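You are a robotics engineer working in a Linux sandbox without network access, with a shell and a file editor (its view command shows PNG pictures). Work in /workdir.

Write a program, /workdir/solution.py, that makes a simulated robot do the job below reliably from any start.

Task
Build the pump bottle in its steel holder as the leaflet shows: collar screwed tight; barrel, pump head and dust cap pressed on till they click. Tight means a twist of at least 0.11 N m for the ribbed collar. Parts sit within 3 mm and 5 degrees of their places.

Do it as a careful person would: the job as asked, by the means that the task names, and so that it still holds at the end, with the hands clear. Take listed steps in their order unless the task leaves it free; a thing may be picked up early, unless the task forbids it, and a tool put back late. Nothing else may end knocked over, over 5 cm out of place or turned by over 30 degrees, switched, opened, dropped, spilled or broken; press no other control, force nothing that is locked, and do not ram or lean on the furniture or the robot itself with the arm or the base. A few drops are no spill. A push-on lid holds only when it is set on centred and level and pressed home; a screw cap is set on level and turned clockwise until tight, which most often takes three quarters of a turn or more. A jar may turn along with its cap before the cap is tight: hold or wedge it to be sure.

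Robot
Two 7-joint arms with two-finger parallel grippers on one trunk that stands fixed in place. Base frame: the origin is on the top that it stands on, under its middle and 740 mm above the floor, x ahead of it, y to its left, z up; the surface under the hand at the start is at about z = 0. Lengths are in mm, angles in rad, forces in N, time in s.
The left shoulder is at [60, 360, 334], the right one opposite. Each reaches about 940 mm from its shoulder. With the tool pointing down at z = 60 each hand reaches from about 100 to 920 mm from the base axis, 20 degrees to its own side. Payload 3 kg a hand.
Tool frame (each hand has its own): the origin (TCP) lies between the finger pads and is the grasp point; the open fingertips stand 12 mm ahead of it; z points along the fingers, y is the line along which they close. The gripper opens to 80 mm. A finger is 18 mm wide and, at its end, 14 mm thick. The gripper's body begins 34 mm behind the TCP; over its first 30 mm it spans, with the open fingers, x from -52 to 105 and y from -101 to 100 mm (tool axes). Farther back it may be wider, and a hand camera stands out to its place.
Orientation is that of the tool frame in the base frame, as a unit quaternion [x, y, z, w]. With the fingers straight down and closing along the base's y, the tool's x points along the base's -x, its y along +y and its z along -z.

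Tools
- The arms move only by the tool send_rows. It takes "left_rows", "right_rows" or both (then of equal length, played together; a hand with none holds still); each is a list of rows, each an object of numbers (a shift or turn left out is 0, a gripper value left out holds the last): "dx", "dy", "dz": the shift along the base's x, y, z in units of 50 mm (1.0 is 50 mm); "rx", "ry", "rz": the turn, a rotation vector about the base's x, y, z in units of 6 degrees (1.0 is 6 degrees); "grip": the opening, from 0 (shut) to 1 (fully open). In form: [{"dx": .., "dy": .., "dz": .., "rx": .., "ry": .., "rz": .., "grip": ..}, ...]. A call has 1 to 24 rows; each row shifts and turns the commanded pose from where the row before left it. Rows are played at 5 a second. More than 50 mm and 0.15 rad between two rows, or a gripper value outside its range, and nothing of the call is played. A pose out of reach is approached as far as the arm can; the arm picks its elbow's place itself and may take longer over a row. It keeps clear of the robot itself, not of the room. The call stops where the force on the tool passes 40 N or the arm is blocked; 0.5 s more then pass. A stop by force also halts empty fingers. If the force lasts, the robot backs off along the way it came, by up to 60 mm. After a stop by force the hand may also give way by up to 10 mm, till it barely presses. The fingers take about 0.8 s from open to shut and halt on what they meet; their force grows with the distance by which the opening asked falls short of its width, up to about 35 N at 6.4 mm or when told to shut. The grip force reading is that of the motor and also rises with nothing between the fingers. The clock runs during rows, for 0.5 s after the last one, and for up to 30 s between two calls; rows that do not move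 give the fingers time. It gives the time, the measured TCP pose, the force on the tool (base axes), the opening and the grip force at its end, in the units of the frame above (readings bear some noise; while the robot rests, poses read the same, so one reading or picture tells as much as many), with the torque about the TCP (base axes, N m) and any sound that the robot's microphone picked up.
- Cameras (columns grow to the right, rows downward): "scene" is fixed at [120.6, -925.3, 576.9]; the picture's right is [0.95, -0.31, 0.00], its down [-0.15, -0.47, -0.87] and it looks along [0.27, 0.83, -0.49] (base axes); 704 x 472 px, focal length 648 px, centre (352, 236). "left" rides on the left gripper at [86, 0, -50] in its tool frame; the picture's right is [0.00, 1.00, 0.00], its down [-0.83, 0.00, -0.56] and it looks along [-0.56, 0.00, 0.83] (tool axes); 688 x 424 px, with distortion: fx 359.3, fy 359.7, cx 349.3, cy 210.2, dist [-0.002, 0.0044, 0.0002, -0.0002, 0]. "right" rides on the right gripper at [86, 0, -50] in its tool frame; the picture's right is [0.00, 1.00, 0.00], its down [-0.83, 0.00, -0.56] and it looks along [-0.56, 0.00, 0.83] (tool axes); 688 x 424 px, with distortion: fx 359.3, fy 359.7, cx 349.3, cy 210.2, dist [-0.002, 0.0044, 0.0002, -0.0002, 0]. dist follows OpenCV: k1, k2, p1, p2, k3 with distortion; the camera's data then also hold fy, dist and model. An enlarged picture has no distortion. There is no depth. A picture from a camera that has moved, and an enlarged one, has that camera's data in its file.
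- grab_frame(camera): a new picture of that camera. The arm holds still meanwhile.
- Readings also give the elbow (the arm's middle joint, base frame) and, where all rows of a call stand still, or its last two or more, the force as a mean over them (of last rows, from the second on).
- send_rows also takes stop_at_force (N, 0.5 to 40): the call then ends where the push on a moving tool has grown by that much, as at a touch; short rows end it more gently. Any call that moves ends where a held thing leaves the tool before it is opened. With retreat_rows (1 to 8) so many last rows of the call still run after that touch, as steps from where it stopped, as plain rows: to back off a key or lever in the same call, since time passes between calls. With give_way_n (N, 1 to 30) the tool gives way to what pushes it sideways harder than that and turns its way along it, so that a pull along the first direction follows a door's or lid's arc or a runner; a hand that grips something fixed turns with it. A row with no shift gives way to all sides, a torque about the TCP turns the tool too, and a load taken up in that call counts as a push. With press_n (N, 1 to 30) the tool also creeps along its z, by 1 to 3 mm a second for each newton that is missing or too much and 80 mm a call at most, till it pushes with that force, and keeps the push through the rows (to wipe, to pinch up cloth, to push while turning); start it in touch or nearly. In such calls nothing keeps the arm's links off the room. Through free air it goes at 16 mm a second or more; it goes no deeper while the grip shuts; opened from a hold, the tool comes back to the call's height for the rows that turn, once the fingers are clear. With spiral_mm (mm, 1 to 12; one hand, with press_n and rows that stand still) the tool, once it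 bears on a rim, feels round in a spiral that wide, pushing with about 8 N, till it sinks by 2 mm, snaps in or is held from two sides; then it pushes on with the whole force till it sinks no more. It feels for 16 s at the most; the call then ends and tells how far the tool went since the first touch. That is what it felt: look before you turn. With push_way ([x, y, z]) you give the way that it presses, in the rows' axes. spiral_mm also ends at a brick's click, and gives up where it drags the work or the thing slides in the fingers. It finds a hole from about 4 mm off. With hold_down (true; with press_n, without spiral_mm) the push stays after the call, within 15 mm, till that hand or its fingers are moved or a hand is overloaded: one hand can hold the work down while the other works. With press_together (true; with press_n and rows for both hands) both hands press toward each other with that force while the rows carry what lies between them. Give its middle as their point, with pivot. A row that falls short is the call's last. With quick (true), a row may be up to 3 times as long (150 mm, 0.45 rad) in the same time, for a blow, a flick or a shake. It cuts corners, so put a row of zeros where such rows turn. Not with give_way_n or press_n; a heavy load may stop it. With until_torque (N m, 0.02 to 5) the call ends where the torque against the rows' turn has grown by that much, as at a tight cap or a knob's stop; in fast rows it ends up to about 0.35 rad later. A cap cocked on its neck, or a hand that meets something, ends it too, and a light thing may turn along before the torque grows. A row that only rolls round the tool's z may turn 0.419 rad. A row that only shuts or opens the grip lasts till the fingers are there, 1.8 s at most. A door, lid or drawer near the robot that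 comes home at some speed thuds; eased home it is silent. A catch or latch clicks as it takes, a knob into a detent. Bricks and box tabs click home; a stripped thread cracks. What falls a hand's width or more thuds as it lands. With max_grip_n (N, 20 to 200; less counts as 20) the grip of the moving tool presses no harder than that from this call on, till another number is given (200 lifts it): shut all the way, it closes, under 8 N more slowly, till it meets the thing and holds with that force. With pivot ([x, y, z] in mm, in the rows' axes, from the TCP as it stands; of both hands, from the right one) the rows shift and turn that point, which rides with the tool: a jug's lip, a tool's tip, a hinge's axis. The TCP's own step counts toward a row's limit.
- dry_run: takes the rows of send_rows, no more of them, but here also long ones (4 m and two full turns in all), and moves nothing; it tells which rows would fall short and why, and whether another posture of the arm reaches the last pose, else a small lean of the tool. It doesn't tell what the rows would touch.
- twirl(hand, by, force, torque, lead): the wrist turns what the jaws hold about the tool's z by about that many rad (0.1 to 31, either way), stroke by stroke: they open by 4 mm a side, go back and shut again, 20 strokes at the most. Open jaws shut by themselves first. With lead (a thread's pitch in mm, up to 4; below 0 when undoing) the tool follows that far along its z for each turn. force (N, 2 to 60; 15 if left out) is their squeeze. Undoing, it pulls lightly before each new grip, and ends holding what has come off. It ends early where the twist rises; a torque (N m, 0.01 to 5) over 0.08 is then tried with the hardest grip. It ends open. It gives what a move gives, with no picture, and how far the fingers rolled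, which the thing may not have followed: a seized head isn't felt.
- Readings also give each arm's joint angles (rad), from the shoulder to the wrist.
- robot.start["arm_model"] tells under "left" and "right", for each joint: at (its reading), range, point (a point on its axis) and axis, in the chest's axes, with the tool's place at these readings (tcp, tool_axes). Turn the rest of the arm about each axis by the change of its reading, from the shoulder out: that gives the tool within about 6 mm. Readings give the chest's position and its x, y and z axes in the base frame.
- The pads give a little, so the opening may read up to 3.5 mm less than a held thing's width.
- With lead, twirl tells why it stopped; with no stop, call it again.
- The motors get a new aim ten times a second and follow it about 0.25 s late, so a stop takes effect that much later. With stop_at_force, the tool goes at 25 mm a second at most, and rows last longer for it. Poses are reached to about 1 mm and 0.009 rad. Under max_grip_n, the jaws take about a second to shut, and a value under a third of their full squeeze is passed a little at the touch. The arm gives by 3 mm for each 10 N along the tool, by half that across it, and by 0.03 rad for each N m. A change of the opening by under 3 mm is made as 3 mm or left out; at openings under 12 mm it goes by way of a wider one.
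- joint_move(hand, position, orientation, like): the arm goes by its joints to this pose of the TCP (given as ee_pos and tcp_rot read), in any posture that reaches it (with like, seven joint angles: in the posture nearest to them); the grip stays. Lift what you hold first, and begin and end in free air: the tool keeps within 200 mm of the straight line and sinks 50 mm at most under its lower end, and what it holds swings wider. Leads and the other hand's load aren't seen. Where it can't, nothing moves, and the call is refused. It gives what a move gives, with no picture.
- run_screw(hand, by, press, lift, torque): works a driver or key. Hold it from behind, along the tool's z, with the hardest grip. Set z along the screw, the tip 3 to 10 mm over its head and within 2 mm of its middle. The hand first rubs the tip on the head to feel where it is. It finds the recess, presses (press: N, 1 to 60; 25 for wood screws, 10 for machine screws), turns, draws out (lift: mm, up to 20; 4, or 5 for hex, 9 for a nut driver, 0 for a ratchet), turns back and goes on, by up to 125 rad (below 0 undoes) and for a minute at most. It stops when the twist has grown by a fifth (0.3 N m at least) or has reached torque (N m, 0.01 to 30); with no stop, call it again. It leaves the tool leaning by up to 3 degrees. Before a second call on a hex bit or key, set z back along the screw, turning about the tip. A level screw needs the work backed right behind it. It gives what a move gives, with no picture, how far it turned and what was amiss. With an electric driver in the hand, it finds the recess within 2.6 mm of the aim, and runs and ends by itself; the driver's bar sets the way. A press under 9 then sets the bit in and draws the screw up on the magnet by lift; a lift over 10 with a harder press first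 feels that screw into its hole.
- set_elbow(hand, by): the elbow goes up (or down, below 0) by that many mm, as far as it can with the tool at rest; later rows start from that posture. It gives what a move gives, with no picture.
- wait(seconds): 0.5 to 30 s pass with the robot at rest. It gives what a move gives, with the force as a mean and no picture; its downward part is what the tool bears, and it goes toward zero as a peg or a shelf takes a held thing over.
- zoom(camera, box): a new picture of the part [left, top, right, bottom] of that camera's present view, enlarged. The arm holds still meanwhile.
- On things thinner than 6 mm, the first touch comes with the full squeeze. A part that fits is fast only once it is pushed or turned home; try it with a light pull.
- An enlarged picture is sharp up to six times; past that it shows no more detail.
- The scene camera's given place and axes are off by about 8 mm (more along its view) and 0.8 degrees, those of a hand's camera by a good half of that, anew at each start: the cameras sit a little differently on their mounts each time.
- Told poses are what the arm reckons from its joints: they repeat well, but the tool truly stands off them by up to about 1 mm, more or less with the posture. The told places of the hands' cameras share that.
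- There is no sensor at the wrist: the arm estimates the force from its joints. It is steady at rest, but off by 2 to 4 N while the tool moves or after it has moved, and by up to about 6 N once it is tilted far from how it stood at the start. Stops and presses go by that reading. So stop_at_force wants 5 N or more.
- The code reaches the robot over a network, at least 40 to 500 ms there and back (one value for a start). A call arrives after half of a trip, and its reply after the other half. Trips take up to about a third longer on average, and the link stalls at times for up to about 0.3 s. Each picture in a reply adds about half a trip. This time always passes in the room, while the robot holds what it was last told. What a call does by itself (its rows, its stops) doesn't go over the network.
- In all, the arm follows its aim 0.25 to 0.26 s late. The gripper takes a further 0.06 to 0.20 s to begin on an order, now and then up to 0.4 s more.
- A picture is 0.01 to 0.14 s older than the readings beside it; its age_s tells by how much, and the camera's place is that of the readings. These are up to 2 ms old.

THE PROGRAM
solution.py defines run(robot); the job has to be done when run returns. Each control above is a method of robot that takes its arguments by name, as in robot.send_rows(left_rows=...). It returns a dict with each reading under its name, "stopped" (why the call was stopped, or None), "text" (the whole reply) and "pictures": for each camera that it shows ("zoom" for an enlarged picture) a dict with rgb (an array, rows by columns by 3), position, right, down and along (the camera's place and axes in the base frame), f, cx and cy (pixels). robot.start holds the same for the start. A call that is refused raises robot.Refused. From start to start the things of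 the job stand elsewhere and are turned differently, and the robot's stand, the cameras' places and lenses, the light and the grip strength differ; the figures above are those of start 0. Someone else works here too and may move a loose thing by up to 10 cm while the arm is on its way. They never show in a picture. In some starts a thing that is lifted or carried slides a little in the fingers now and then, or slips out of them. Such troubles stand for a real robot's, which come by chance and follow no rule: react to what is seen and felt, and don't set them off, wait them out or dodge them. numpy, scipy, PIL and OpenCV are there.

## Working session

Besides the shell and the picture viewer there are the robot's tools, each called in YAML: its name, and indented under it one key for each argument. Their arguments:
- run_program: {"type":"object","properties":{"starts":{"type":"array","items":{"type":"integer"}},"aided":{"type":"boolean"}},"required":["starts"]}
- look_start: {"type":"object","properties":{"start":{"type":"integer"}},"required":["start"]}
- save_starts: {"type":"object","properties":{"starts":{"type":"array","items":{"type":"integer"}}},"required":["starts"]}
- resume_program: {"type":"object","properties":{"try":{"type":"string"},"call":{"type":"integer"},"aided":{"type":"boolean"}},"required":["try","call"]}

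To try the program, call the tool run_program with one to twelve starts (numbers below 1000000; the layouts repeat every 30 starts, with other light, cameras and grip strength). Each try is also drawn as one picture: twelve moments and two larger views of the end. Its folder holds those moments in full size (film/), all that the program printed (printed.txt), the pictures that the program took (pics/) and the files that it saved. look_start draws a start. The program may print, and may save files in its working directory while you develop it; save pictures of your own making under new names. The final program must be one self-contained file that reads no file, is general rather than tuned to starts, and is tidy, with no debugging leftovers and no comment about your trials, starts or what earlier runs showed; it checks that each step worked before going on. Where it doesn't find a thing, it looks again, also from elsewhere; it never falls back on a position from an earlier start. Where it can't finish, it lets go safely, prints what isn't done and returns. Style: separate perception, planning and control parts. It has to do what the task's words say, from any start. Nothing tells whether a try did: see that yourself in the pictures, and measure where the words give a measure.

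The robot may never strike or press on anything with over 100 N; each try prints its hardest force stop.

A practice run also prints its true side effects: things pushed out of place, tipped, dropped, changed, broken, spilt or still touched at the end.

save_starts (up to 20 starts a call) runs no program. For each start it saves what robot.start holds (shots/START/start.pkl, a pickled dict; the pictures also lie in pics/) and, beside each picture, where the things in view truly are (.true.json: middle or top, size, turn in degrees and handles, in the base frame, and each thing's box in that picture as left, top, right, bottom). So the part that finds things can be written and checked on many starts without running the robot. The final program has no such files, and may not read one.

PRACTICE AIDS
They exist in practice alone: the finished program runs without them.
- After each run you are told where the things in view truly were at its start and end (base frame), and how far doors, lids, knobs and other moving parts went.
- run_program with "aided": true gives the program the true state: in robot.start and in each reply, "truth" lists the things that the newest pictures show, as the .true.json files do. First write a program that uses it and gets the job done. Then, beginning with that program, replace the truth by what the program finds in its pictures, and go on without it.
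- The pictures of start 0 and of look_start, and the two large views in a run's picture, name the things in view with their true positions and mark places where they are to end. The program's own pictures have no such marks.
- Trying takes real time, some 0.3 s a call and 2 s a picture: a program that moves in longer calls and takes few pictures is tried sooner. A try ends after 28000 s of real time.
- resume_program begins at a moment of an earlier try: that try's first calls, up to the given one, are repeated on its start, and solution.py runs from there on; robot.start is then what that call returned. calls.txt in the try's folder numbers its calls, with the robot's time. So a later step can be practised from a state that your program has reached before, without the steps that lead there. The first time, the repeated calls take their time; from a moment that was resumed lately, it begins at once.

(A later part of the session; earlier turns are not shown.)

```bash
cd /workdir; sed -n 346,700p src/30_control.py; cat dev/tail.py dev/sub.py
```

```text
        low = held.at(0.4 * min(held.kind.hold, held.kind.height))
        view = arm.close_up(low, np.hypot(held.kind.hold / 2, held.kind.radius) + 4)
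        x, y, z = pose.axes.T
        finder = self.finders[held.kind]
        seen = finder.refine([view], held, (2.0 * x, 0.6 * y, 3.0 * z), (0.08 * np.cross(y, held.axis),))
        kept = finder.refine([view], held, 0.4 * pose.axes.T)
        self.note("load", held, seen, kept.score)
        if seen.score < 0.7 * held.kind.least_score:
            raise Setback(f"the {held.kind.name} is not seen in the fingers as it was taken")
        if kept.score < 0.72 * seen.score:
            arm.load = Load.of(seen, pose)


class Builder:
    """Puts the bottle together."""
    ATTEMPTS = 7

    def __init__(self, robot):
        self.link, start = Link(robot), robot.start
        chest, chest_axes = np.array(start["chest position"]), np.array(start["chest axes"])
        chains = {side: Chain(start["arm_model"][side], chest, chest_axes) for side in PARKING}
        self.world = World([(chain.shoulder + 90 * UP, 75.0) for chain in chains.values()] + [(chest, 25.0)])
        self.planners = {side: Planner(self.world, chain) for side, chain in chains.items()}
        self.arms = {side: Arm(self.link, side, planner) for side, planner in self.planners.items()}
        self.left = self.arms["left"]
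        self.watch = Watch(self.world, self.arms)
        self.finished, self.faults = 0, []

    def build(self):
        setbacks, troubled = 0, True
        while self.finished < len(STEPS) and setbacks < self.ATTEMPTS:
            try:
                if troubled:
                    self.take_stock(thorough=setbacks % 3 == 2)
                    troubled = False
                else:
                    self.install(STEPS[self.finished])
                    setbacks = 0
            except Setback as setback:
                print(f"Setback: {setback}.")
                setbacks, troubled = setbacks + 1, True
        self.let_go()
        for arm in self.arms.values():
            with suppress(Setback):
                arm.park()
        self.faults += [f"the {kind.name} is not in place" for kind in STEPS[self.finished:]]
        print("Not done: " + "; ".join(self.faults) + "." if self.faults else "The bottle is built.")

    def let_go(self):
        """Puts down whatever is held and frees the hands."""
        for arm in sorted(self.arms.values(), key=lambda arm: -arm.pose.position[2]):
            with suppress(Setback):
                if arm.load is not None:
                    arm.rise(40)
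                    self.put_down(arm, arm.planner.free_spots(arm.load.kind, arm.pose.position))
            with suppress(Setback):
                arm.release(min(arm.opening + 12, FULL_OPENING))
                if arm.pose.position[2] < 200:
                    arm.rise(110)

    def take_stock(self, thorough):
        """Looks at everything anew, and at how far the bottle has got."""
        world = self.world
        self.let_go()
        views, before = self.watch.survey(thorough), world.mounted
        self.watch.inspect_bottle()
        count = len(world.mounted)
        if count < len(before):
            self.watch.find_parts(views, thorough)
        sound = count == 0 or count <= self.finished and world.seat_gap(world.stack[-1]) < SEATED
        self.finished = count if sound else count - 1

    def install(self, kind):
        if kind not in self.world.mounted:
            self.fetch(kind)
            self.set_on(kind)
        if kind is COLLAR:
            self.run_down()
            self.tighten()
        elif kind.rest:
            self.press_home(kind)
        if self.watch.seat_gap(kind) > SEATED:
            raise Setback(f"the {kind.name} is not seen in its place")
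        self.finished += 1
        print(f"The {kind.name} is in place.")

    # ---- taking parts up and putting them down

    def take_over(self, arm):
        """Makes one arm the one that works."""
        for other in self.arms.values():
            if other is not arm:
                other.park()
        if not arm.calibrated:
            self.watch.calibrate(arm)

    def fetch(self, kind):
        """Ends with the part hanging straight down from the left hand."""
        world, left, shunned = self.world, self.left, None
        if kind not in world.things:
            raise Setback(f"the {kind.name} is not to be seen")
        for _ in range(6):
            thing = world.things[kind]
            if thing.lean < 15 and left.planner.top_grasps(Thing(kind, thing.base), left.pose, shunned):
                self.take_over(left)
                thing = self.watch.locate(left, kind)
                grasps = left.planner.top_grasps(thing, left.pose, shunned) if thing.lean < 5 else []
                grasp = self.pick(left, thing, grasps)
                if grasp is not None and left.opening < kind.width + (-0.2 if kind is HEAD else 1.5):
                    return left.rise(25)
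                if grasp is not None:
                    # The pads are on the head's nozzle, or the part has keeled over.
                    shunned, world.things[kind] = left.pose.yaw, thing
                    left.release(grasp.opening)
                    left.rise(60)
                    continue
            self.transfer(kind)
            shunned = None
        raise Setback(f"the {kind.name} cannot be taken from above")

    def pick(self, arm, thing, grasps):
        """Closes the hand on a part by the first grasp that there is a way to."""
        kind = thing.kind
        for grasp in islice(grasps, 10):
            hover = grasp.pose.moved(max(thing.skin()[:, 2].max() + 35 - grasp.pose.position[2], 45) * UP)
            arm.grip(grasp.opening)
            if not arm.travel(hover, [grasp.pose]):
                continue
            if self.watch.still_there(arm, thing) is None:
                raise Setback(f"the {kind.name} has moved")
            arm.line_up(hover.position - 16 * UP, 0.8)
            if arm.feel((grasp.pose.position[2] - arm.pose.position[2]) * UP, 4.0, 8.0) > 2.5:
                raise Setback(f"the fingers met something beside the {kind.name}")
            arm.grip(0)
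            if not kind.least_width - 4 < arm.opening < kind.girth + 4:
                raise Setback(f"the fingers did not close on the {kind.name}")
            arm.load = Load.of(thing, arm.pose)
            arm.load.base[1] = arm.load.axis[1] = 0.0
            del self.world.things[kind]
            return grasp
        return None

    def transfer(self, kind):
        """Brings a part to a free spot near the left arm, and stands it up if that can be done."""
        spots = self.left.planner.free_spots(kind, self.world.things[kind].middle)
        for side, righting in choose_carriers(self.planners, self.world.things[kind], spots):
            arm = self.arms[side]
            self.take_over(arm)
            thing = self.watch.locate(arm, kind)
            options = list(islice(arm.planner.transfers(thing, arm.pose, spots, righting), 4))
            grasp = self.pick(arm, thing, [grasp for grasp, _ in options])
            if grasp is not None:
                arm.rise(30)
                return self.put_down(arm, spots, next(lean for g, lean in options if g is grasp))
        raise Setback(f"the {kind.name} cannot be reached")

    def put_down(self, arm, spots, lean=0.0):
        kind = arm.load.kind
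        for pose in islice(arm.planner.landings(arm.load, spots, arm.pose, lean), 40):
            thing = arm.load.thing(pose)
            if thing.lean > 45 and not self.left.planner.can_right(thing, spots):
                continue
            if arm.travel(pose.moved(30 * UP), [pose]):
                arm.move(pose.moved(14 * UP), step=8)
                arm.feel_down(TCP, pose.position[2])
                arm.release(kind.girth + 12)
                if thing.lean < 45:
                    thing = Thing(kind, np.r_[thing.base[:2], BOARD_TOP])
                self.world.things[kind] = thing
                self.watch.candidates.pop(kind, None)
                return arm.rise(max(thing.skin()[:, 2].max() + 35 - arm.pose.position[2], 40))
        raise Setback(f"there is no room to put the {kind.name} down")

    # ---- at the bottle

    def set_on(self, kind):
        """Lowers the held part onto the bottle until it rests there, and lets it go."""
        world, arm = self.world, self.left
        below, goal = world.stack[-1], world.seated(kind, loose=True).base
        entry = np.r_[goal[:2], max(thing.at(thing.kind.height)[2] for thing in world.stack) + 3]
        hover = entry + 50 * UP
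        yaws = arm.planner.bottle_yaws(arm.load, goal, arm.pose)
        if not any(arm.travel(arm.load.carrier(hover, yaw), [arm.load.carrier(goal, yaw)]) for yaw in yaws):
            raise Setback("there is no way to the bottle")
        yaw = arm.pose.yaw
        world.reached = max(world.reached, world.mounted + (kind,), key=len)
        for _ in range(3):
            if self.watch.still_there(arm, below) is None:
                raise Setback("the bottle has moved")
            self.watch.check_load(arm)
            arm.move(arm.load.carrier(entry + 20 * UP, yaw), step=12)
            arm.line_up(entry, 0.4, arm.load.base)
            gap = arm.feel_down(arm.load.base, goal[2])
            self.watch.note("gap", gap, arm.pose.place(arm.load.base) - goal)
            if gap > 2.5:
                arm.press(10, spiral_mm=3)
                arm.press(2, rows=8)
                gap = arm.pose.place(arm.load.base)[2] - goal[2]
                self.watch.note("gap after spiral", gap, arm.pose.place(arm.load.base) - goal)
            if gap <= 2.5:
                arm.release(kind.width + 14)
                world.mount(world.seated(kind, loose=True))
                return arm.rise(kind.height - kind.hold + FINGERTIP + 15)
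            arm.move(arm.pose.at_height(arm.load.carrier(hover, yaw).position[2]), step=10)
        raise Setback(f"the {kind.name} does not go on")

    def go_over(self, point):
        """Brings the left hand, fingers down, to a point over the bottle."""
        arm = self.left
        if level_distance(arm.pose.position, point) < 5 and abs(arm.pose.tilt) < 5:
            arm.move(Pose(point, arm.pose.yaw), step=12)
        else:
            arm.travel_to_any(Pose(point, arm.pose.yaw + turn) for turn in (0, 60, -60, 120, -120))

    def press_home(self, kind):
        """Presses on the part's top with the shut fingers until it clicks."""
        arm, top = self.left, self.world.seated(kind, loose=True).at(kind.height + FINGERTIP)
        self.go_over(top + 20 * UP)
        arm.grip(0)
        arm.line_up(top + 5 * UP, 0.6)
        gap = arm.feel_down(TCP, top[2] - kind.rest)
        self.watch.note("press gap", gap)
        if gap > kind.rest + 3.5:
            raise Setback(f"the {kind.name} stands too high to be pressed")
        for force in (14, 20, 25, 30, 30):
            reply = arm.press(force, rows=8)
            self.watch.note("press", force, arm.pose.position - top, arm.read("force"), reply.get("heard"))
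            if "snap" in reply.get("heard", ""):
                break
        arm.rise(40)

    def free_turn(self, way, most):
        """How far the left hand can turn about the bottle, either way."""
        pose = self.left.pose
        return next((angle for angle in np.linspace(most, 0, 6, endpoint=False)
                     if self.left.can_follow([pose, pose.turned(way * angle)])), 0.0)

    def run_down(self):
        """Turns the collar down its thread; pressing on it keeps the bottle from turning along."""
        arm, world = self.left, self.world
        seat = world.seated(COLLAR).base
        height = world.things[COLLAR].base[2] - seat[2]
        arm.grip(COLLAR.girth + 14)
        self.go_over(seat + (COLLAR.hold + 45) * UP)
        arm.line_up(seat + (COLLAR.hold + 28) * UP, 0.6)
        left = 360 * height / THREAD_PITCH + 20
        for _ in range(6):
            if left < 5:
                break
            arm.move(arm.pose, arm.pose.turned(self.free_turn(1, 270)))
            grasp = seat + (COLLAR.hold + 2 + THREAD_PITCH * left / 360) * UP
            if arm.feel(grasp - arm.pose.position, step=4.0, force=8.0) > 3:
                raise Setback("the fingers met something beside the collar")
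            stroke = self.free_turn(-1, min(left, 270))
            arm.grip(0)
            arm.press(15)
            count = int(stroke / 8) + 1
            arm.play([{"rz": -stroke / count / 6}] * count, press_n=15)
            self.watch.note("stroke", stroke, arm.pose.position, arm.read("force"))
            arm.press(2, rows=8)
            arm.grip(COLLAR.girth + 14)
            left -= stroke
        arm.rise(50)
        if self.watch.seat_gap(COLLAR) > SEATED:
            raise Setback("the collar has not gone down its thread")

    def tighten(self):
        """Turns the collar while the other hand holds the barrel, until both feel it tight."""
        for hold, turn in plan_tightening(self.planners)[:5]:
            holder, turner = self.arms[hold.side], self.arms[turn.side]
            turner.park()
            try:
                tight = (self.enter(holder, hold, HOLDING_OPENING, shut=True)
                         and self.enter(turner, turn, COLLAR.girth + 14, shut=False)
                         and self.wind_up(holder, turner))
            finally:
                self.leave(turner, turn, COLLAR.girth + 14)
                self.leave(holder, hold, HOLDING_OPENING)
            if tight:
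                return
        self.faults.append("the collar is screwed down, but its twist could not be measured")

    def enter(self, arm, stance, opening, shut):
        """Brings a hand round the bottle; tells whether it got there."""
        grasp, near, *_ = stance.way
        arm.grip(opening)
        try:
            arm.swing(stance.way[-1], stance.posture)
        except Setback:
            return False
        if not arm.can_follow(stance.way[::-1] + ([] if shut else [grasp.turned(-STROKE)])):
            return False
        arm.move(near.at_height(grasp.position[2] + 110), step=15)
        for pose in (near.at_height(grasp.position[2] + 25), grasp):
            if arm.feel(pose.position - arm.pose.position, step=5.0, force=9.0) > 3:
                return False
        if shut:
            arm.grip(0)
        return not shut or abs(arm.opening - BARREL.width) < 3.5

    def leave(self, arm, stance, opening):
        if level_distance(arm.pose.position, stance.way[0].position) < 60:
            arm.grip(opening)
            onward = [pose for pose in stance.way if pose.position[2] > arm.pose.position[2] + 5]
            if onward:
                arm.move(*onward, step=15)
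        arm.park()

    def wind_up(self, holder, turner):
        """Turns the collar in small steps until the twist shows in both hands."""
        def twists():
            return np.array([turner.read("torque")[2], -holder.read("torque")[2]])

        start = turner.pose
        for _ in range(14):
            turner.grip(0)
            rest = np.mean([twists() for _ in range(3) if turner.play([STILL])], 0)
            felt = [np.zeros(2)] * 2
            for _ in range(int(STROKE / 2)):
                turner.play([{"rz": -2 / 6}])
                felt.append(twists() - rest)
                self.watch.note("twist", felt[-1], turner.read("force"), holder.read("force"))
                if np.mean(felt[-2:], 0).min() > 2.5 * TIGHT:
                    return True
            if np.mean(felt[-4:], 0).min() > 1.8 * TIGHT:
                return True
            turner.grip(COLLAR.girth + 14)
            turner.move(start)
        return False


def run(robot):
    Builder(robot).build()


# ---- DEV
import pickle, sys, time, traceback
np.set_printoptions(precision=2, suppress=True, linewidth=220)
NAMES={HOLDER:'steel bottle holder',FOOT:'bottle foot',PISTON:'piston',BARREL:'frosted barrel',PUMP:'pump',COLLAR:'ribbed collar',HEAD:'pump head',CAP:'dust cap'}
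DEV={'truth':{}, 'n':0, 'views':[], 'calls':0}
_call=Link.call
def call(self,name,**a):
    t0=time.time(); think=t0-DEV.get('t1',t0); r=_call(self,name,**a); DEV['calls']+=1; DEV['t1']=time.time(); DEV['think']=DEV.get('think',0)+think
    if r.get('truth'): DEV['truth'].update({t['name']:t for t in r['truth']})
    extra=[k+':'+str(v) for k,v in r.items() if not k.startswith(('left_','right_','chest','clock','stopped','text','pictures','truth','arm_model','every row','stops so far','left joints allow','right joints allow','taken')) and 'times; it has' not in k]
    extra=[e[:170] for e in extra]
    with open('log.txt','a') as f:
        s=a.get('hand') or a.get('camera') or ('left' if 'left_rows' in a else 'right'); R=self.readings
        if s not in('left','right'): s='left'
        P=Pose.of(R[s+'_ee_pos'],Rotation.from_quat(R[s+'_tcp_rot']).as_matrix())
        print(DEV['calls'],R['clock'],'%.0f/%.0f'%(think,DEV['t1']-t0),name,s,len(a.get(s+'_rows',[])),{k:v for k,v in a.items() if not k.endswith('rows') and k in('press_n','stop_at_force','spiral_mm','max_grip_n')} or '',P.position,'%.1f %.1f %.1f'%(P.yaw,P.tilt,P.roll),R[s+'_force'],R[s+'_opening'],(r.get('stopped') or '')[:60],extra or '',file=f)
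    if any('lean' in e or 'thud' in e for e in extra): print('   !!',DEV['calls'],extra)
    return r
Link.call=call
_view=Arm.view
def view(self,picture):
    v=_view(self,picture); DEV['views'].append(dict(pic=picture,side=self.side,view=v,pose=self.pose,opening=self.opening)); del DEV['views'][:-2]; return v
Arm.view=view
def note(self,tag,*a):
    if a and isinstance(a[0],Thing):
        old,seen,x=a; t=DEV['truth'].get(NAMES.get(old.kind)); n=2 if tag=='examine' else 1
        print('   #%d'%DEV['n'],DEV['calls'],tag,old.kind.name,seen.base,'d',seen.base-old.base,'l%.1f s%.2f x%.2f'%(seen.lean,seen.score,x),('err %s'%(seen.middle-t['centre']) if t else ''))
        vs=DEV['views'][-n:]
        pickle.dump(dict(tag=tag,kind=old.kind.name,old=(old.base,old.axis),seen=(seen.base,seen.axis,seen.score),truth=t,pics=[(v['pic'],v['view'].hidden,v['pose'].position,v['pose'].axes,v['opening']) for v in vs],mount=vars(vs[0]['view'].mount).copy(),board=vars(self.world.board)),open('fit%03d.pkl'%DEV['n'],'wb')); DEV['n']+=1
    else: print('   ',DEV['calls'],tag,*a)
Watch.note=note
def dump(b,name):
    w=b.world
    pickle.dump(dict(calls=DEV['calls'],board=w.board and vars(w.board),leaflet=w.leaflet and vars(w.leaflet),built=(len(w.mounted),len(w.reached),b.finished),things={k.name:(t.base,t.axis,t.score) for k,t in w.things.items()},mounts={s:(vars(a.mount),a.calibrated) for s,a in b.arms.items()}),open(name,'wb'))
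def restore(b,name):
    d=pickle.load(open(name,'rb')); w=b.world; K={k.name:k for k in STEPS+(HOLDER,RING)}; DEV['calls']=d['calls']
    w.board=Board(**d['board']); w.leaflet=Leaflet(**d['leaflet']); w.mounted,w.reached,b.finished=STEPS[:d['built'][0]],STEPS[:d['built'][1]],d['built'][2]; w.things={K[n]:Thing(K[n],*t) for n,t in d['things'].items()}
    for s,(m,c) in d['mounts'].items(): b.arms[s].mount=Mount(**m); b.arms[s].calibrated=c
_install=Builder.install
def install(self,kind):
    dump(self,'state_%s_%d.pkl'%(kind.name,DEV['calls'])); print('--',kind.name,'call',DEV['calls'],'clock',self.link.readings['clock'],'real %.0f'%(time.time()-DEV['t0']),flush=True); return _install(self,kind)
Builder.install=install
_tighten=Builder.tighten
def tighten(self):
    dump(self,'state_tighten_%d.pkl'%DEV['calls']); return _tighten(self)
Builder.tighten=tighten
_survey=Watch.survey
def survey(self,*a):
    try: return _survey(self,*a)
    finally:
        m=self.arms['left'].mount; print('   survey',m.shift,np.degrees(m.turn),m.grey,' '.join('%s %s l%d s%.2f'%(k.name[:3],t.middle.round().astype(int),t.lean,t.score) for k,t in self.world.things.items()))
Watch.survey=survey
def run(robot):
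    DEV['t0']=time.time()
    if RESUME:
        s0=pickle.load(open(RESUME.rsplit('/',1)[0]+'/start.pkl','rb')); robot.start={**s0,**{k:v for k,v in robot.start.items() if k!='pictures'}}
    pickle.dump(robot.start,open('start.pkl','wb'))
    b=Builder(robot)
    if RESUME:
        restore(b,RESUME); ts=b.take_stock; b.take_stock=lambda thorough:setattr(b,'take_stock',ts)
    out=sys.stdout; sys.stdout=open('out.txt','w',1)
    try: b.build()
    except Exception: traceback.print_exc(file=sys.stdout)
    print('end call',DEV['calls'],'clock',b.link.readings['clock'],'real %.0f think %.0f'%(time.time()-DEV['t0'],DEV['think'])); sys.stdout=out
    print(''.join(l for l in open('out.txt') if l.startswith(('Setback','Not done','The bottle is','end call','Traceback')) or 'Error' in l))
def sub(f,a,b,n=1):
    f={'k':'/workdir/src/00_parts.py','v':'/workdir/src/10_perception.py','p':'/workdir/src/20_planning.py','c':'/workdir/src/30_control.py','t':'/workdir/dev/tail.py'}.get(f,f)
    s=open(f).read(); assert s.count(a)>=1,(f,a); assert n!=1 or s.count(a)==1,(f,a,s.count(a)); open(f,'w').write(s.replace(a,b))
def between(f,a,b,new):
    f={'k':'/workdir/src/00_parts.py','v':'/workdir/src/10_perception.py','p':'/workdir/src/20_planning.py','c':'/workdir/src/30_control.py','t':'/workdir/dev/tail.py'}.get(f,f)
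    s=open(f).read(); assert s.count(a)==1,(a,s.count(a)); i=s.index(a); j=s.index(b,i); open(f,'w').write(s[:i]+new+s[j:])
```

```bash
cd /workdir; ls runs | tail -20; cat runs/029_start16/out.txt | cut -c1-330 | head -30; sed -n 50,100p runs/029_start16/log.txt | cut -c1-250
```

```text
024_start32
024_start33
024_start35
024_start37
024_start39
024_start41
024_start43
024_start48
024_start50
024_start55
024_start56
025_start22
026_start22
027_start22
028_start22
029_start0
029_start112
029_start16
029_start2
030_start16
   survey [ 4.19 -3.69 -4.02] [ 0.01 -0.05  0.24] [0.   0.01] hol [ 180 -223   18] l0 s0.26 foo [ 275 -168   23] l1 s0.40 pis [157 -60  15] l4 s0.44 col [ 264 -241   20] l0 s0.21 hea [403 -14  22] l1 s0.44 rin [ 222 -189   15] l2 s0.23 pum [ 222 -143   31] l1 s0.35 bar [ 341 -132   27] l90 s0.18 cap [ 356 -268   26] l0 s0.23
-- foot call 44 clock 61.3 real 98
   #0 50 examine foot [ 274.85 -168.86    9.  ] d [0.08 0.06 0.67] l0.0 s0.43 x1.00 err [-0.15  0.14 -0.35]
   #1 54 still foot [ 275.02 -168.64    9.  ] d [0.17 0.22 0.  ] l0.0 s0.45 x0.00 err [ 0.02  0.36 -0.35]
Setback: there is no way to the bottle.
   survey [ 4.19 -3.69 -4.02] [ 0.01 -0.05  0.24] [0.   0.01] hol [ 180 -223   18] l0 s0.26 foo [269 -20  26] l3 s0.37 pis [157 -60  18] l5 s0.44 col [ 264 -241   22] l0 s0.20 hea [403 -14  24] l1 s0.44 rin [ 222 -189   18] l1 s0.20 pum [265 -67  23] l75 s0.31 bar [ 341 -136   29] l89 s0.19 cap [ 357 -269   27] l3 s0.27
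-- foot call 112 clock 126.2 real 208
   #2 118 examine foot [268.69 -19.87   9.  ] d [ 0.06  0.5  -2.34] l0.0 s0.39 x1.00 err [-0.31  0.13 -0.35]
   #3 122 still foot [269.01 -19.47   9.  ] d [0.32 0.4  0.  ] l0.0 s0.42 x0.00 err [ 0.01  0.53 -0.35]
Setback: there is no way to the bottle.
   survey [ 4.19 -3.69 -4.02] [ 0.01 -0.05  0.24] [0.   0.01] hol [ 180 -223   18] l0 s0.26 foo [331  40  25] l0 s0.37 pis [157 -60  17] l4 s0.44 col [ 264 -240   21] l2 s0.16 hea [403 -13  24] l2 s0.45 rin [ 268 -239   21] l18 s0.19 pum [265 -67  22] l76 s0.30 bar [ 341 -136   28] l90 s0.19 cap [ 357 -269   27] l3 s0.31
-- foot call 173 clock 209.3 real 324
   #4 179 examine foot [330.27  39.74   9.  ] d [-0.32 -0.37 -1.61] l0.0 s0.46 x1.00 err [-0.73 -0.26 -0.35]
   #5 183 still foot [329.89  40.02   9.  ] d [-0.37  0.29  0.  ] l0.0 s0.43 x0.00 err [-1.11  0.02 -0.35]
Setback: there is no way to the bottle.
   survey [ 4.19 -3.69 -4.02] [ 0.01 -0.05  0.24] [0.   0.01] hol [ 180 -223   18] l0 s0.26 foo [331  40  25] l0 s0.38 pis [157 -60  17] l4 s0.44 col [ 264 -241   21] l1 s0.20 hea [403 -14  24] l2 s0.45 rin [ 222 -189   17] l1 s0.20 pum [265 -67  23] l75 s0.31 bar [ 341 -136   29] l89 s0.19 cap [ 357 -270   27] l3 s0.26
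-- foot call 235 clock 286.6 real 431
   #6 241 examine foot [331.09  39.66   9.  ] d [ 0.22 -0.26 -1.78] l0.0 s0.43 x1.00 err [ 0.09 -0.34 -0.35]
   #7 245 still foot [330.83  39.5    9.  ] d [-0.27 -0.16  0.  ] l0.0 s0.45 x0.00 err [-0.17 -0.5  -0.35]
Setback: there is no way to the bottle.
   survey [ 4.19 -3.69 -4.02] [ 0.01 -0.05  0.24] [0.   0.01] hol [ 180 -223   18] l0 s0.26 foo [330  40  26] l0 s0.38 pis [157 -60  17] l3 s0.44 col [ 264 -241   22] l1 s0.20 hea [403 -14  24] l1 s0.44 rin [ 222 -189   18] l0 s0.18 pum [265 -67  23] l75 s0.30 bar [ 340 -136   29] l90 s0.19 cap [ 356 -270   27] l3 s0.27
-- foot call 297 clock 358.4 real 536
   #8 303 examine foot [329.99  39.98   9.  ] d [ 0.2  -0.04 -2.12] l0.0 s0.42 x1.00 err [-0.01 -0.02 -0.35]
   #9 307 still foot [330.29  40.06   9.  ] d [0.3  0.08 0.  ] l0.0 s0.43 x0.00 err [ 0.29  0.06 -0.35]
Setback: there is no way to the bottle.
   survey [ 4.19 -3.69 -4.02] [ 0.01 -0.05  0.24] [0.   0.01] hol [ 180 -223   18] l0 s0.26 foo [330  40  26] l1 s0.38 pis [157 -60  17] l4 s0.43 col [ 265 -240   22] l0 s0.16 hea [403 -14  24] l2 s0.46 rin [ 269 -240   20] l19 s0.18 pum [265 -67  22] l76 s0.30 bar [ 341 -136   28] l90 s0.19 cap [ 357 -270   27] l3 s0.31
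-- foot call 363 clock 432.9 real 641
   #10 369 examine foot [329.53  39.94   9.  ] d [-0.29  0.11 -2.28] l0.0 s0.44 x1.00 err [-0.47 -0.06 -0.35]
   #11 373 still foot [329.67  40.11   9.  ] d [0.14 0.17 0.  ] l0.0 s0.45 x0.00 err [-0.33  0.11 -0.35]
Setback: there is no way to the bottle.
50 70.3 0/1 zoom left 0  [ 267.4 -158.2  117.6] -59.9 -0.1 0.2 [1.7, -2.0, 0.3] 80.0  
51 73.3 2/2 send_rows left 1  [ 267.3 -158.3  117.6] -59.6 -0.1 0.2 [1.6, -2.0, 0.4] 53.9  
52 73.3 0/0 dry_run left 5  [ 267.3 -158.3  117.6] -59.6 -0.1 0.2 [1.6, -2.0, 0.4] 53.9  
53 76.2 0/3 send_rows left 11  [ 275.7 -170.    77.1] 20.0 -0.0 0.1 [1.3, 1.5, -2.6] 53.9  
54 76.2 0/1 zoom left 0  [ 275.7 -170.    77.1] 20.0 -0.0 0.1 [1.3, 1.5, -2.6] 53.9  
55 77.5 0/1 send_rows left 1  [ 275.  -168.3   73.2] 19.8 -0.1 -0.0 [2.3, 0.2, -2.0] 53.9  
56 78.5 0/1 send_rows left 2  [ 275.1 -168.3   68.3] 19.8 -0.1 -0.0 [1.3, 0.5, 0.7] 53.9  
57 79.5 0/1 send_rows left 2  [ 274.7 -169.7   65. ] 19.8 -0.1 0.1 [-0.1, 0.6, -1.7] 53.9  
58 80.4 0/1 send_rows left 2  [ 275.3 -168.1   61.3] 19.8 -0.1 -0.0 [0.3, 0.5, -1.3] 53.9  
59 81.2 0/1 send_rows left 1  [ 273.8 -169.6   73.4] 19.8 0.0 0.0 [2.1, 0.5, -1.0] 53.9  
60 82.2 0/1 send_rows left 2  [ 275.2 -168.9   68.3] 19.8 -0.1 0.1 [2.5, -2.7, -0.8] 53.9  
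61 83.2 0/1 send_rows left 2  [ 275.3 -168.6   65.8] 19.8 -0.1 0.1 [1.1, -1.2, -0.9] 53.9  
62 85.5 0/2 send_rows left 9 {'stop_at_force': 8.0} [ 275.  -168.6   31.5] 19.8 -0.1 -0.0 [0.2, -2.4, -0.8] 53.9  
63 87.0 0/4 send_rows left 1  [ 275.  -168.6   31.5] 19.8 -0.1 -0.0 [0.1, -2.5, -0.6] 38.9  
64 88.0 0/2 send_rows left 2  [ 274.7 -168.4   55.8] 19.7 -0.1 -0.0 [0.8, 0.8, 0.3] 38.9  
65 88.0 0/1 dry_run left 6  [ 274.7 -168.4   55.8] 19.7 -0.1 -0.0 [0.8, 0.8, 0.3] 38.9  ['left hand would fall short:row 4, 5, 6 (row 4: the arm would meet the other arm; short by 147.0 mm and 0.0 rad; no clear posture reaches the last pose from here
66 88.0 0/1 dry_run left 7  [ 274.7 -168.4   55.8] 19.7 -0.1 -0.0 [0.8, 0.8, 0.3] 38.9  ['left hand would fall short:row 5, 6, 7 (row 5: the arm would meet the other arm; short by 97.0 mm and 0.0 rad; no clear posture reaches the last pose from here;
67 88.0 0/0 dry_run left 6  [ 274.7 -168.4   55.8] 19.7 -0.1 -0.0 [0.8, 0.8, 0.3] 38.9  ['left hand would fall short:row 4, 5, 6 (row 4: the arm would meet the other arm; short by 12.0 mm and 0.209 rad; another posture of the arm reaches the last pos
68 88.0 0/1 dry_run left 6  [ 274.7 -168.4   55.8] 19.7 -0.1 -0.0 [0.8, 0.8, 0.3] 38.9  ['left hand would fall short:row 4, 5, 6 (row 4: the arm would meet the other arm; short by 15.0 mm and 0.279 rad; another posture of the arm reaches the last pos
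69 88.0 0/0 dry_run left 7  [ 274.7 -168.4   55.8] 19.7 -0.1 -0.0 [0.8, 0.8, 0.3] 38.9  ['left hand would fall short:row 5, 6, 7 (row 5: the arm would meet the other arm; short by 12.0 mm and 0.262 rad; another posture of the arm reaches the last pos
70 88.0 0/1 dry_run left 7  [ 274.7 -168.4   55.8] 19.7 -0.1 -0.0 [0.8, 0.8, 0.3] 38.9  ['left hand would fall short:row 5, 6, 7 (row 5: the arm would meet the other arm; short by 14.0 mm and 0.349 rad; another posture of the arm reaches the last pos
71 88.0 0/0 dry_run left 7  [ 274.7 -168.4   55.8] 19.7 -0.1 -0.0 [0.8, 0.8, 0.3] 38.9  ['left hand would fall short:row 5, 6, 7 (row 5: the arm would meet the other arm; short by 11.0 mm and 0.297 rad; another posture of the arm reaches the last pos
72 88.0 0/1 dry_run left 7  [ 274.7 -168.4   55.8] 19.7 -0.1 -0.0 [0.8, 0.8, 0.3] 38.9  ['left hand would fall short:row 5, 6, 7 (row 5: the arm would meet the other arm; short by 15.0 mm and 0.419 rad; another posture of the arm reaches the last pos
73 88.0 0/0 dry_run left 7  [ 274.7 -168.4   55.8] 19.7 -0.1 -0.0 [0.8, 0.8, 0.3] 38.9  ["left hand would fall short:row 3, 4, 5, 6, 7 (row 3: the arm would meet the robot's body; short by 18.0 mm and 0.524 rad; another posture of the arm reaches the
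74 88.0 0/1 dry_run left 7  [ 274.7 -168.4   55.8] 19.7 -0.1 -0.0 [0.8, 0.8, 0.3] 38.9  ['left hand would fall short:row 3, 4, 5, 6, 7 (row 3: the arm would meet the other arm; short by 21.0 mm and 0.611 rad; another posture of the arm reaches the la
75 88.0 0/2 dry_run left 12  [ 274.7 -168.4   55.8] 19.7 -0.1 -0.0 [0.8, 0.8, 0.3] 38.9  ['left hand would fall short:row 10, 11, 12 (row 10: the arm would meet the other arm; short by 114.0 mm and 0.0 rad; no clear posture reaches the last pose from
76 88.0 0/2 dry_run left 14  [ 274.7 -168.4   55.8] 19.7 -0.1 -0.0 [0.8, 0.8, 0.3] 38.9  ['left hand would fall short:row 9, 10, 11, 12, 13, 14 (row 9: the arm would meet the other arm; short by 8.0 mm and 0.384 rad; no clear posture reaches the last
77 88.0 0/1 dry_run left 7  [ 274.7 -168.4   55.8] 19.7 -0.1 -0.0 [0.8, 0.8, 0.3] 38.9  ["left hand would fall short:row 4, 5, 6, 7 (row 4: the arm would meet the robot's body; short by 15.0 mm and 0.14 rad; no clear posture reaches the last pose fro
78 88.0 0/1 dry_run left 8  [ 274.7 -168.4   55.8] 19.7 -0.1 -0.0 [0.8, 0.8, 0.3] 38.9  ["left hand would fall short:row 5, 6, 7, 8 (row 5: the arm would meet the robot's body; short by 14.0 mm and 0.14 rad; no clear posture reaches the last pose fro
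79 91.7 0/2 send_rows right 1  [ 399.7 -749.8  399.7] -45.0 -0.2 -0.2 [-0.2, -0.5, 0.6] 80.0  
80 92.7 0/2 send_rows left 2  [ 275.2 -168.    95.9] 19.8 -0.0 0.1 [1.4, 1.3, -0.6] 38.9  
81 92.7 0/0 dry_run left 4  [ 275.2 -168.    95.9] 19.8 -0.0 0.1 [1.4, 1.3, -0.6] 38.9  
82 94.7 0/4 send_rows left 7  [270.8 -20.5  61.9] 19.8 -0.1 -0.0 [1.4, -0.5, -1.7] 38.9  
83 95.9 0/2 send_rows left 3  [269.7 -19.6  45.4] 19.7 -0.1 -0.0 [1.3, 0.1, -1.2] 38.9  
84 98.3 0/4 send_rows left 9 {'stop_at_force': 7.0} [269.3 -20.   31.6] 19.8 -0.1 -0.0 [-0.4, -0.3, -1.2] 38.9 stopped in row 9 (left hand): the force on the tool changed  
85 99.5 0/3 send_rows left 3 {'stop_at_force': 7.0} [269.4 -20.2  31.6] 19.8 -0.1 -0.0 [2.2, -0.9, -0.2] 38.9 stopped in row 3 (left hand): the force on the tool changed  
86 100.7 0/2 send_rows left 1  [269.4 -20.2  31.5] 19.8 -0.1 0.1 [2.2, -0.8, -0.1] 51.9  
87 101.8 0/1 send_rows left 3  [269.7 -19.4  73.3] 19.8 -0.1 -0.0 [-0.2, -1.0, -1.2] 51.9  
88 103.0 0/1 send_rows left 1  [269.5 -19.4  73.1] 19.8 -0.1 0.1 [-0.6, -1.6, -1.6] 63.8  
89 104.8 0/2 send_rows left 6  [269.3 -19.4 183.4] 19.8 0.0 0.0 [0.1, 0.5, -0.8] 63.8  
90 106.0 0/1 send_rows left 1  [269.2 -19.6 183.5] 19.8 0.0 0.0 [0.1, 0.6, -0.9] 79.8  
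91 106.0 0/0 dry_run left 3  [269.2 -19.6 183.5] 19.8 0.0 0.0 [0.1, 0.6, -0.9] 79.8  
92 107.6 0/1 send_rows left 5  [268.9 -19.4 339.5] 19.7 -0.1 -0.1 [-0.8, 0.5, -2.3] 79.8  
93 110.2 0/2 joint_move left 0  [ 329.9 -169.9  479.7] 0.0 25.0 -0.2 [2.1, 0.7, -0.3] 79.8  
94 110.2 0/1 grab_frame left 0  [ 329.9 -169.9  479.7] 0.0 25.0 -0.2 [2.1, 0.7, -0.3] 79.8  
95 110.2 0/0 dry_run left 4  [ 329.9 -169.9  479.7] 0.0 25.0 -0.2 [2.1, 0.7, -0.3] 79.8  
96 112.9 0/2 send_rows left 9  [226.5  80.  316.9] -0.1 15.1 0.2 [0.8, 0.8, -1.1] 79.8  
97 112.9 0/1 grab_frame left 0  [226.5  80.  316.9] -0.1 15.1 0.2 [0.8, 0.8, -1.1] 79.8  
98 112.9 0/0 dry_run left 4  [226.5  80.  316.9] -0.1 15.1 0.2 [0.8, 0.8, -1.1] 79.8  
99 115.2 0/2 send_rows left 8  [ 226.3 -200.3  316.1] 0.1 15.2 0.2 [3.3, -0.6, -0.7] 79.8  
100 115.2 0/1 grab_frame left 0  [ 226.3 -200.3  316.1] 0.1 15.2 0.2 [3.3, -0.6, -0.7] 79.8  
```

```bash
cd /workdir; cat runs/029_start0/out.txt | cut -c1-200 | grep -v twist
```

```text
   survey [-3.74 -1.76 -5.18] [-0.48  0.01  0.08] [-0.02 -0.01] hol [ 380 -191   18] l0 s0.46 foo [365 -77  23] l1 s0.40 pis [ 274 -106   16] l1 s0.50 col [ 377 -400   21] l1 s0.23 hea [ 492 -341   23
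-- foot call 37 clock 57.1 real 90
   #0 43 examine foot [365.23 -76.12   9.  ] d [0.1  0.07 0.17] l0.0 s0.47 x1.00 err [ 0.23 -0.12 -0.35]
   #1 47 still foot [364.99 -76.09   9.  ] d [-0.25  0.03  0.  ] l0.0 s0.46 x0.00 err [-0.01 -0.09 -0.35]
   #2 60 still holder [ 380.19 -191.28    9.  ] d [ 0.11 -0.01  0.  ] l0.0 s0.42 x0.00 err [ 0.19 -0.28  0.  ]
   #3 61 load foot [ 380.13 -191.86   81.03] d [-0.03 -0.18  0.22] l0.2 s0.46 x0.46 err [0.17 0.17 0.68]
    67 gap 5.905031554885674 [ 0.22 -0.56  5.91]
    69 gap after spiral -0.19517181213302948 [-0.01  0.01 -0.2 ]
   #4 77 examine foot [ 380.19 -191.75   19.  ] d [ 0.11 -0.48  0.  ] l0.0 s0.44 x1.00 err [ 0.19 -0.75 -0.35]
The foot is in place.
-- piston call 77 clock 103.0 real 156
   #5 83 examine piston [ 274.01 -106.34    9.  ] d [0.11 0.21 0.77] l0.0 s0.45 x1.00 err [ 0.01 -0.34  0.5 ]
   #6 87 still piston [ 273.88 -106.57    9.  ] d [-0.13 -0.23  0.  ] l0.0 s0.51 x0.00 err [-0.12 -0.57  0.5 ]
   #7 96 still foot [ 380.1  -191.98   19.  ] d [-0.09 -0.23  0.  ] l0.0 s0.47 x0.00 err [ 0.1  -0.98 -0.35]
   #8 97 load piston [ 382.45 -190.94   99.99] d [ 1.87  0.64 -0.91] l0.7 s0.47 x0.44 err [ 1.37  0.02 -1.51]
    103 gap 0.19965322590901735 [ 0.3  -0.33  0.2 ]
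   #9 111 examine piston [ 380.69 -192.31   43.03] d [ 0.5  -0.56  0.03] l0.0 s0.48 x1.00 err [-0.31 -0.31  0.53]
The piston is in place.
-- barrel call 111 clock 139.7 real 217
   #10 117 examine barrel [ 496.24 -130.72   28.56] d [-3.66  2.43 -0.7 ] l90.0 s0.26 x1.00 err [ 0.06  0.06 -0.47]
   #11 121 still barrel [ 496.07 -130.74   28.56] d [-0.17 -0.02  0.  ] l90.0 s0.20 x0.00 err [-0.11  0.04 -0.47]
   #12 140 examine barrel [448.99 -19.38  28.71] d [-1.14  0.37 -0.36] l89.8 s0.22 x1.00 err [ 0.67 -0.53 -0.11]
   #13 144 still barrel [449.05 -19.84  28.71] d [ 0.06 -0.46  0.  ] l89.8 s0.20 x0.00 err [ 0.73 -0.99 -0.11]
   #14 165 examine barrel [430.8 -59.3   9. ] d [0.8 0.7 0. ] l0.0 s0.30 x0.35 err [-0.2 -0.3  0. ]
   #15 169 still barrel [430.99 -59.17   9.  ] d [0.19 0.13 0.  ] l0.0 s0.33 x0.00 err [-0.01 -0.17  0.  ]
   #16 182 still piston [ 380.55 -192.53   43.03] d [-0.14 -0.22  0.  ] l0.0 s0.51 x0.00 err [-0.45 -0.53  0.53]
   #17 183 load barrel [ 381.23 -192.04  111.01] d [-0.31 -0.25  0.21] l0.1 s0.26 x0.26 err [ 0.28 -0.14  0.01]
    197 gap 0.5002477224861082 [ 0.06 -0.48  0.5 ]
    206 press gap 5.199999999999989
    207 press 14 [ 0.71 -1.49 -0.9 ] [-1.   0.4 14.8] None
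    208 press 20 [ 0.41 -1.99 -2.2 ] [-0.1  0.1 20. ] None
    209 press 25 [ 1.01 -2.39 -4.3 ] [-0.5  3.5 25.2] snap
   #18 217 examine barrel [ 381.12 -193.95   37.22] d [ 0.43 -1.64 -1.28] l0.0 s0.22 x0.72 err [ 0.12 -0.95  0.22]
The barrel is in place.
-- pump call 217 clock 279.0 real 499
   #19 223 examine pump [ 276.89 -199.04    9.  ] d [0.13 1.04 0.62] l0.0 s0.44 x1.00 err [-0.11 -0.04  0.1 ]
   #20 227 still pump [ 277.15 -199.16    9.  ] d [ 0.26 -0.12  0.  ] l0.0 s0.44 x0.00 err [ 0.15 -0.16  0.1 ]
   #21 237 still barrel [ 381.06 -193.83   37.22] d [-0.06  0.12  0.  ] l0.0 s0.23 x0.00 err [ 0.06 -0.83  0.22]
   #22 238 load pump [ 382.33 -194.87  180.  ] d [ 0.84  0.08 -0.91] l0.2 s0.36 x0.36 err [ 0.35 -0.94  0.1 ]
    256 gap 0.7007840219145152 [ 0.51 -0.31  0.7 ]
   #23 264 examine pump [ 381.86 -194.5   107.11] d [ 0.74 -0.55  0.11] l0.0 s0.35 x1.00 err [-0.14 -0.5   0.21]
The pump is in place.
-- collar call 264 clock 328.2 real 576
   #24 289 examine collar [ 376.74 -401.3     9.  ] d [-0.1  -1.59 -0.48] l0.0 s0.42 x0.74 err [-0.26 -1.3  -0.05]
   #25 293 still collar [ 378.35 -400.34    9.  ] d [1.61 0.96 0.  ] l0.0 s0.41 x0.00 err [ 1.35 -0.34 -0.05]
   #26 317 examine collar [330.85 -59.2    9.  ] d [0.85 0.8  0.  ] l0.0 s0.39 x0.50 err [-0.15 -0.2  -0.05]
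   #27 321 still collar [330.62 -59.5    9.  ] d [-0.22 -0.3   0.  ] l0.0 s0.41 x0.00 err [-0.38 -0.5  -0.05]
   #28 330 still pump [ 381.96 -194.26  107.11] d [0.1  0.24 0.  ] l0.0 s0.37 x0.00 err [-0.04 -0.26  0.21]
   #29 331 load collar [ 382.46 -195.13  207.12] d [ 0.1  -0.25  0.32] l0.2 s0.46 x0.47 err [ 0.47 -1.08  0.07]
    337 gap 0.4990487518564066 [ 0.1  -0.29  0.5 ]
    355 stroke 270.0 [ 381.9 -195.   134.7] [-1.1  2.7 15. ]
    366 stroke 270.0 [ 382.2 -194.1  132.9] [-0.9  3.8 14.5]
    376 stroke 20.0 [ 382.7 -195.4  133. ] [-1.9  3.7 15.2]
   #30 385 examine collar [ 381.21 -192.68  114.91] d [-0.65  1.82 -1.59] l0.0 s0.39 x0.64 err [ 0.21 -0.68 -0.14]
   #31 424 examine collar [ 380.65 -192.86  115.42] d [-1.21  1.64 -1.08] l0.0 s0.41 x0.56 err [-0.35 -0.86  0.37]
The collar is in place.
-- head call 424 clock 580.2 real 1150
   #32 430 examine head [ 492.39 -340.41    9.  ] d [ 0.03  0.8  -0.57] l0.0 s0.48 x0.94 err [-0.61  0.59  0.  ]
   #33 434 still head [ 492.18 -340.19    9.  ] d [-0.2   0.22  0.  ] l0.0 s0.53 x0.00 err [-0.82  0.81  0.  ]
   #34 455 examine head [449.9  -60.47   9.  ] d [-0.1  -0.47  0.  ] l0.0 s0.54 x1.00 err [-1.1   0.53  0.  ]
   #35 459 still head [450.15 -60.38   9.  ] d [0.25 0.1  0.  ] l0.0 s0.54 x0.00 err [-0.85  0.62  0.  ]
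   #36 472 examine head [449.17 -59.88   9.  ] d [-0.73  0.59  0.  ] l0.0 s0.53 x0.97 err [-0.83  1.12  0.  ]
   #37 476 still head [449.31 -59.86   9.  ] d [0.14 0.03 0.  ] l0.0 s0.53 x0.00 err [-0.69  1.14  0.  ]
   #38 486 still collar [ 380.78 -192.74  115.42] d [0.13 0.13 0.  ] l0.0 s0.43 x0.00 err [-0.22 -0.74  0.37]
   #39 487 load head [ 382.33 -193.17  207.26] d [ 0.54 -0.23 -0.14] l0.2 s0.53 x0.54 err [0.3  0.84 0.26]
    494 gap -0.4971742078509749 [ 0.76 -0.37 -0.5 ]
    503 press gap 5.099999999999994
    504 press 14 [ 0.75 -1.34 -1.8 ] [-1.8  1.3 13.2] None
    505 press 20 [ 1.15 -1.64 -5.4 ] [-1.4  0.  18.5] snap
   #40 513 examine head [ 381.54 -194.16  136.84] d [ 0.89 -1.3  -1.49] l0.0 s0.52 x0.88 err [-0.46  0.84 -0.16]
The head is in place.
-- cap call 513 clock 685.2 real 1298
   #41 522 examine cap [ 450.63 -417.01    9.  ] d [1.06 0.23 0.63] l0.0 s0.30 x0.99 err [ 0.63 -1.01  0.  ]
   #42 526 still cap [ 449.96 -418.03    9.  ] d [-0.68 -1.01  0.  ] l0.0 s0.32 x0.00 err [-0.04 -2.03  0.  ]
   #43 550 examine cap [430.53 -60.57   9.  ] d [ 0.53 -0.57  0.  ] l0.0 s0.38 x0.97 err [ 0.53 -0.57  0.  ]
   #44 554 still cap [430.75 -60.83   9.  ] d [ 0.23 -0.27  0.  ] l0.0 s0.36 x0.00 err [ 0.75 -0.83  0.  ]
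   #45 564 still head [ 381.16 -194.21  136.84] d [-0.37 -0.04  0.  ] l0.0 s0.53 x0.00 err [-0.84  0.79 -0.16]
   #46 565 load cap [ 382.19 -193.82  216.65] d [-0.38  0.27  0.75] l0.2 s0.27 x0.27 err [0.24 0.2  0.65]
    577 gap -0.10014016497734701 [-0.18 -1.1  -0.1 ]
    586 press gap 1.1999999999999886
    587 press 14 [ 0.86 -1.44 -0.4 ] [ 0.1  0.3 14.1] None
    588 press 20 [ 1.26 -2.34 -1.7 ] [-0.2  1.3 20.9] snap
   #47 596 examine cap [ 381.24 -193.81  133.25] d [-0.29  0.35 -0.08] l0.0 s0.34 x0.00 err [ 0.24 -0.81  0.25]
The cap is in place.
The bottle is built.
end call 601 clock 813.3 real 1431 think 118
```

```bash
cd /workdir; ls runs/029_start16 runs/029_start16/pics | head -80; cat runs/029_start16/printed.txt | tail -30 | cut -c1-400; cat dev/mont.py
```

```text
runs/029_start16:
calls.txt
film
film.png
fit000.pkl
fit001.pkl
fit002.pkl
fit003.pkl
fit004.pkl
fit005.pkl
fit006.pkl
fit007.pkl
fit008.pkl
fit009.pkl
fit010.pkl
fit011.pkl
fit012.pkl
fit013.pkl
log.txt
out.txt
pics
printed.txt
solution.py
start.pkl
state_foot_112.pkl
state_foot_173.pkl
state_foot_235.pkl
state_foot_297.pkl
state_foot_363.pkl
state_foot_423.pkl
state_foot_44.pkl

runs/029_start16/pics:
000_left.json
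000_left.png
000_right.json
000_right.png
000_scene.json
000_scene.png
011_left.json
011_left.png
015_left.json
015_left.png
018_left.json
018_left.png
022_left.json
022_left.png
025_left.json
025_left.png
029_left.json
029_left.png
032_left.json
032_left.png
036_zoom.json
036_zoom.png
040_zoom.json
040_zoom.png
046_zoom.json
046_zoom.png
051_zoom.json
051_zoom.png
055_zoom.json
055_zoom.png
058_zoom.json
058_zoom.png
063_zoom.json
063_zoom.png
108_left.json
108_left.png
112_left.json
112_left.png
115_left.json
115_left.png
119_left.json
119_left.png
122_left.json
122_left.png
125_left.json
125_left.png
129_left.json
Setback: there is no way to the bottle.
Setback: there is no way to the bottle.
Setback: there is no way to the bottle.
Setback: there is no way to the bottle.
Setback: there is no way to the bottle.
Setback: there is no way to the bottle.
Setback: there is no way to the bottle.
Not done: the foot is not in place; the piston is not in place; the barrel is not in place; the pump is not in place; the collar is not in place; the head is not in place; the cap is not in place.
end call 465 clock 557.9 real 810 think 160

import sys
from PIL import Image
def mont(files,out,cols=2,rot=0,scale=1.0):
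    ims=[Image.open(f).convert('RGB').rotate(rot) for f in files]
    if scale!=1: ims=[i.resize((int(i.width*scale),int(i.height*scale)),Image.LANCZOS) for i in ims]
    w=max(i.width for i in ims);h=max(i.height for i in ims)
    M=Image.new('RGB',(w*cols,h*((len(ims)+cols-1)//cols)))
    for k,i in enumerate(ims): M.paste(i,((k%cols)*w,(k//cols)*h))
    M.save(out)
if __name__=='__main__':
    mont(sys.argv[5:],sys.argv[1],int(sys.argv[2]),int(sys.argv[3]),float(sys.argv[4]))
```

```bash
cd /workdir; ls runs/029_start16/film; sed -n 55,112p runs/029_start16/calls.txt | cut -c1-170; python dev/mont.py /tmp/m.png 2 0 0.9 runs/029_start16/pics/{032_left,063_zoom,108_left,112_left}.png
```

```text
00_0s.png
01_23s.png
02_66s.png
03_86s.png
04_110s.png
05_152s.png
06_198s.png
07_253s.png
08_319s.png
09_376s.png
10_475s.png
11_558s.png
55 77.5 s send_rows
56 78.5 s send_rows
57 79.5 s send_rows
58 80.4 s send_rows
59 81.2 s send_rows
60 82.2 s send_rows
61 83.2 s send_rows
62 85.5 s send_rows
63 87.0 s send_rows
64 88.0 s send_rows
65 88.2 s dry_run
66 88.2 s dry_run
67 88.3 s dry_run
68 88.5 s dry_run
69 88.6 s dry_run
70 88.8 s dry_run
71 88.9 s dry_run
72 89.0 s dry_run
73 89.1 s dry_run
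74 89.3 s dry_run
75 89.8 s dry_run
76 89.9 s dry_run
77 90.1 s dry_run
78 90.2 s dry_run
79 91.7 s send_rows
80 92.7 s send_rows
81 92.8 s dry_run
82 94.7 s send_rows
83 95.9 s send_rows
84 98.3 s send_rows
85 99.5 s send_rows
86 100.7 s send_rows
87 101.8 s send_rows
88 103.0 s send_rows
89 104.8 s send_rows
90 106.0 s send_rows
91 106.0 s dry_run
92 107.6 s send_rows
93 110.2 s joint_move
94 110.2 s grab_frame
95 110.4 s dry_run
96 112.9 s send_rows
97 113.0 s grab_frame
98 113.1 s dry_run
99 115.2 s send_rows
100 115.3 s grab_frame
101 115.4 s dry_run
102 118.4 s send_rows
103 118.5 s grab_frame
104 118.6 s dry_run
105 120.1 s send_rows
106 120.2 s grab_frame
107 120.3 s dry_run
108 123.3 s send_rows
109 123.3 s grab_frame
110 123.4 s dry_run
111 126.2 s send_rows
112 126.2 s grab_frame
```

View /tmp/m.png

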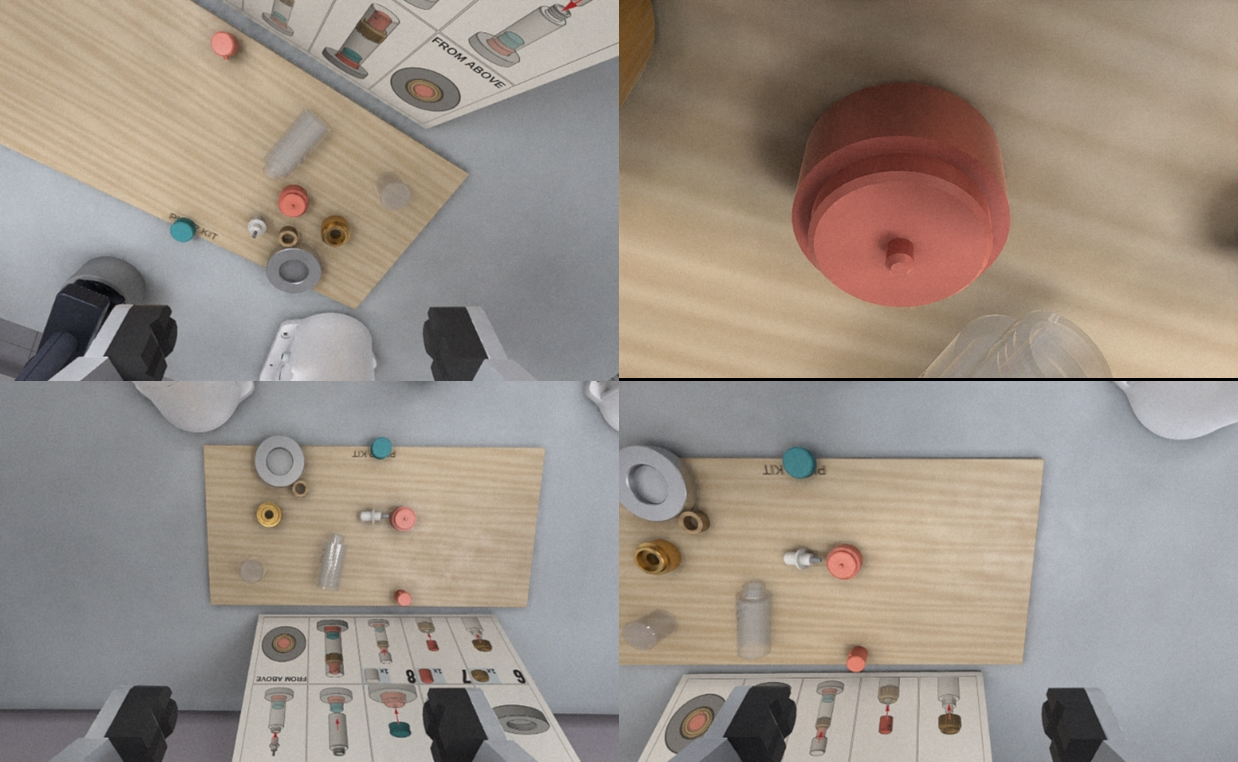

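```bash
cd /workdir; python dev/mont.py /tmp/m.png 2 0 0.9 runs/029_start16/film/{01_23s,02_66s,03_86s,04_110s}.png
```

```text
(no output)
```

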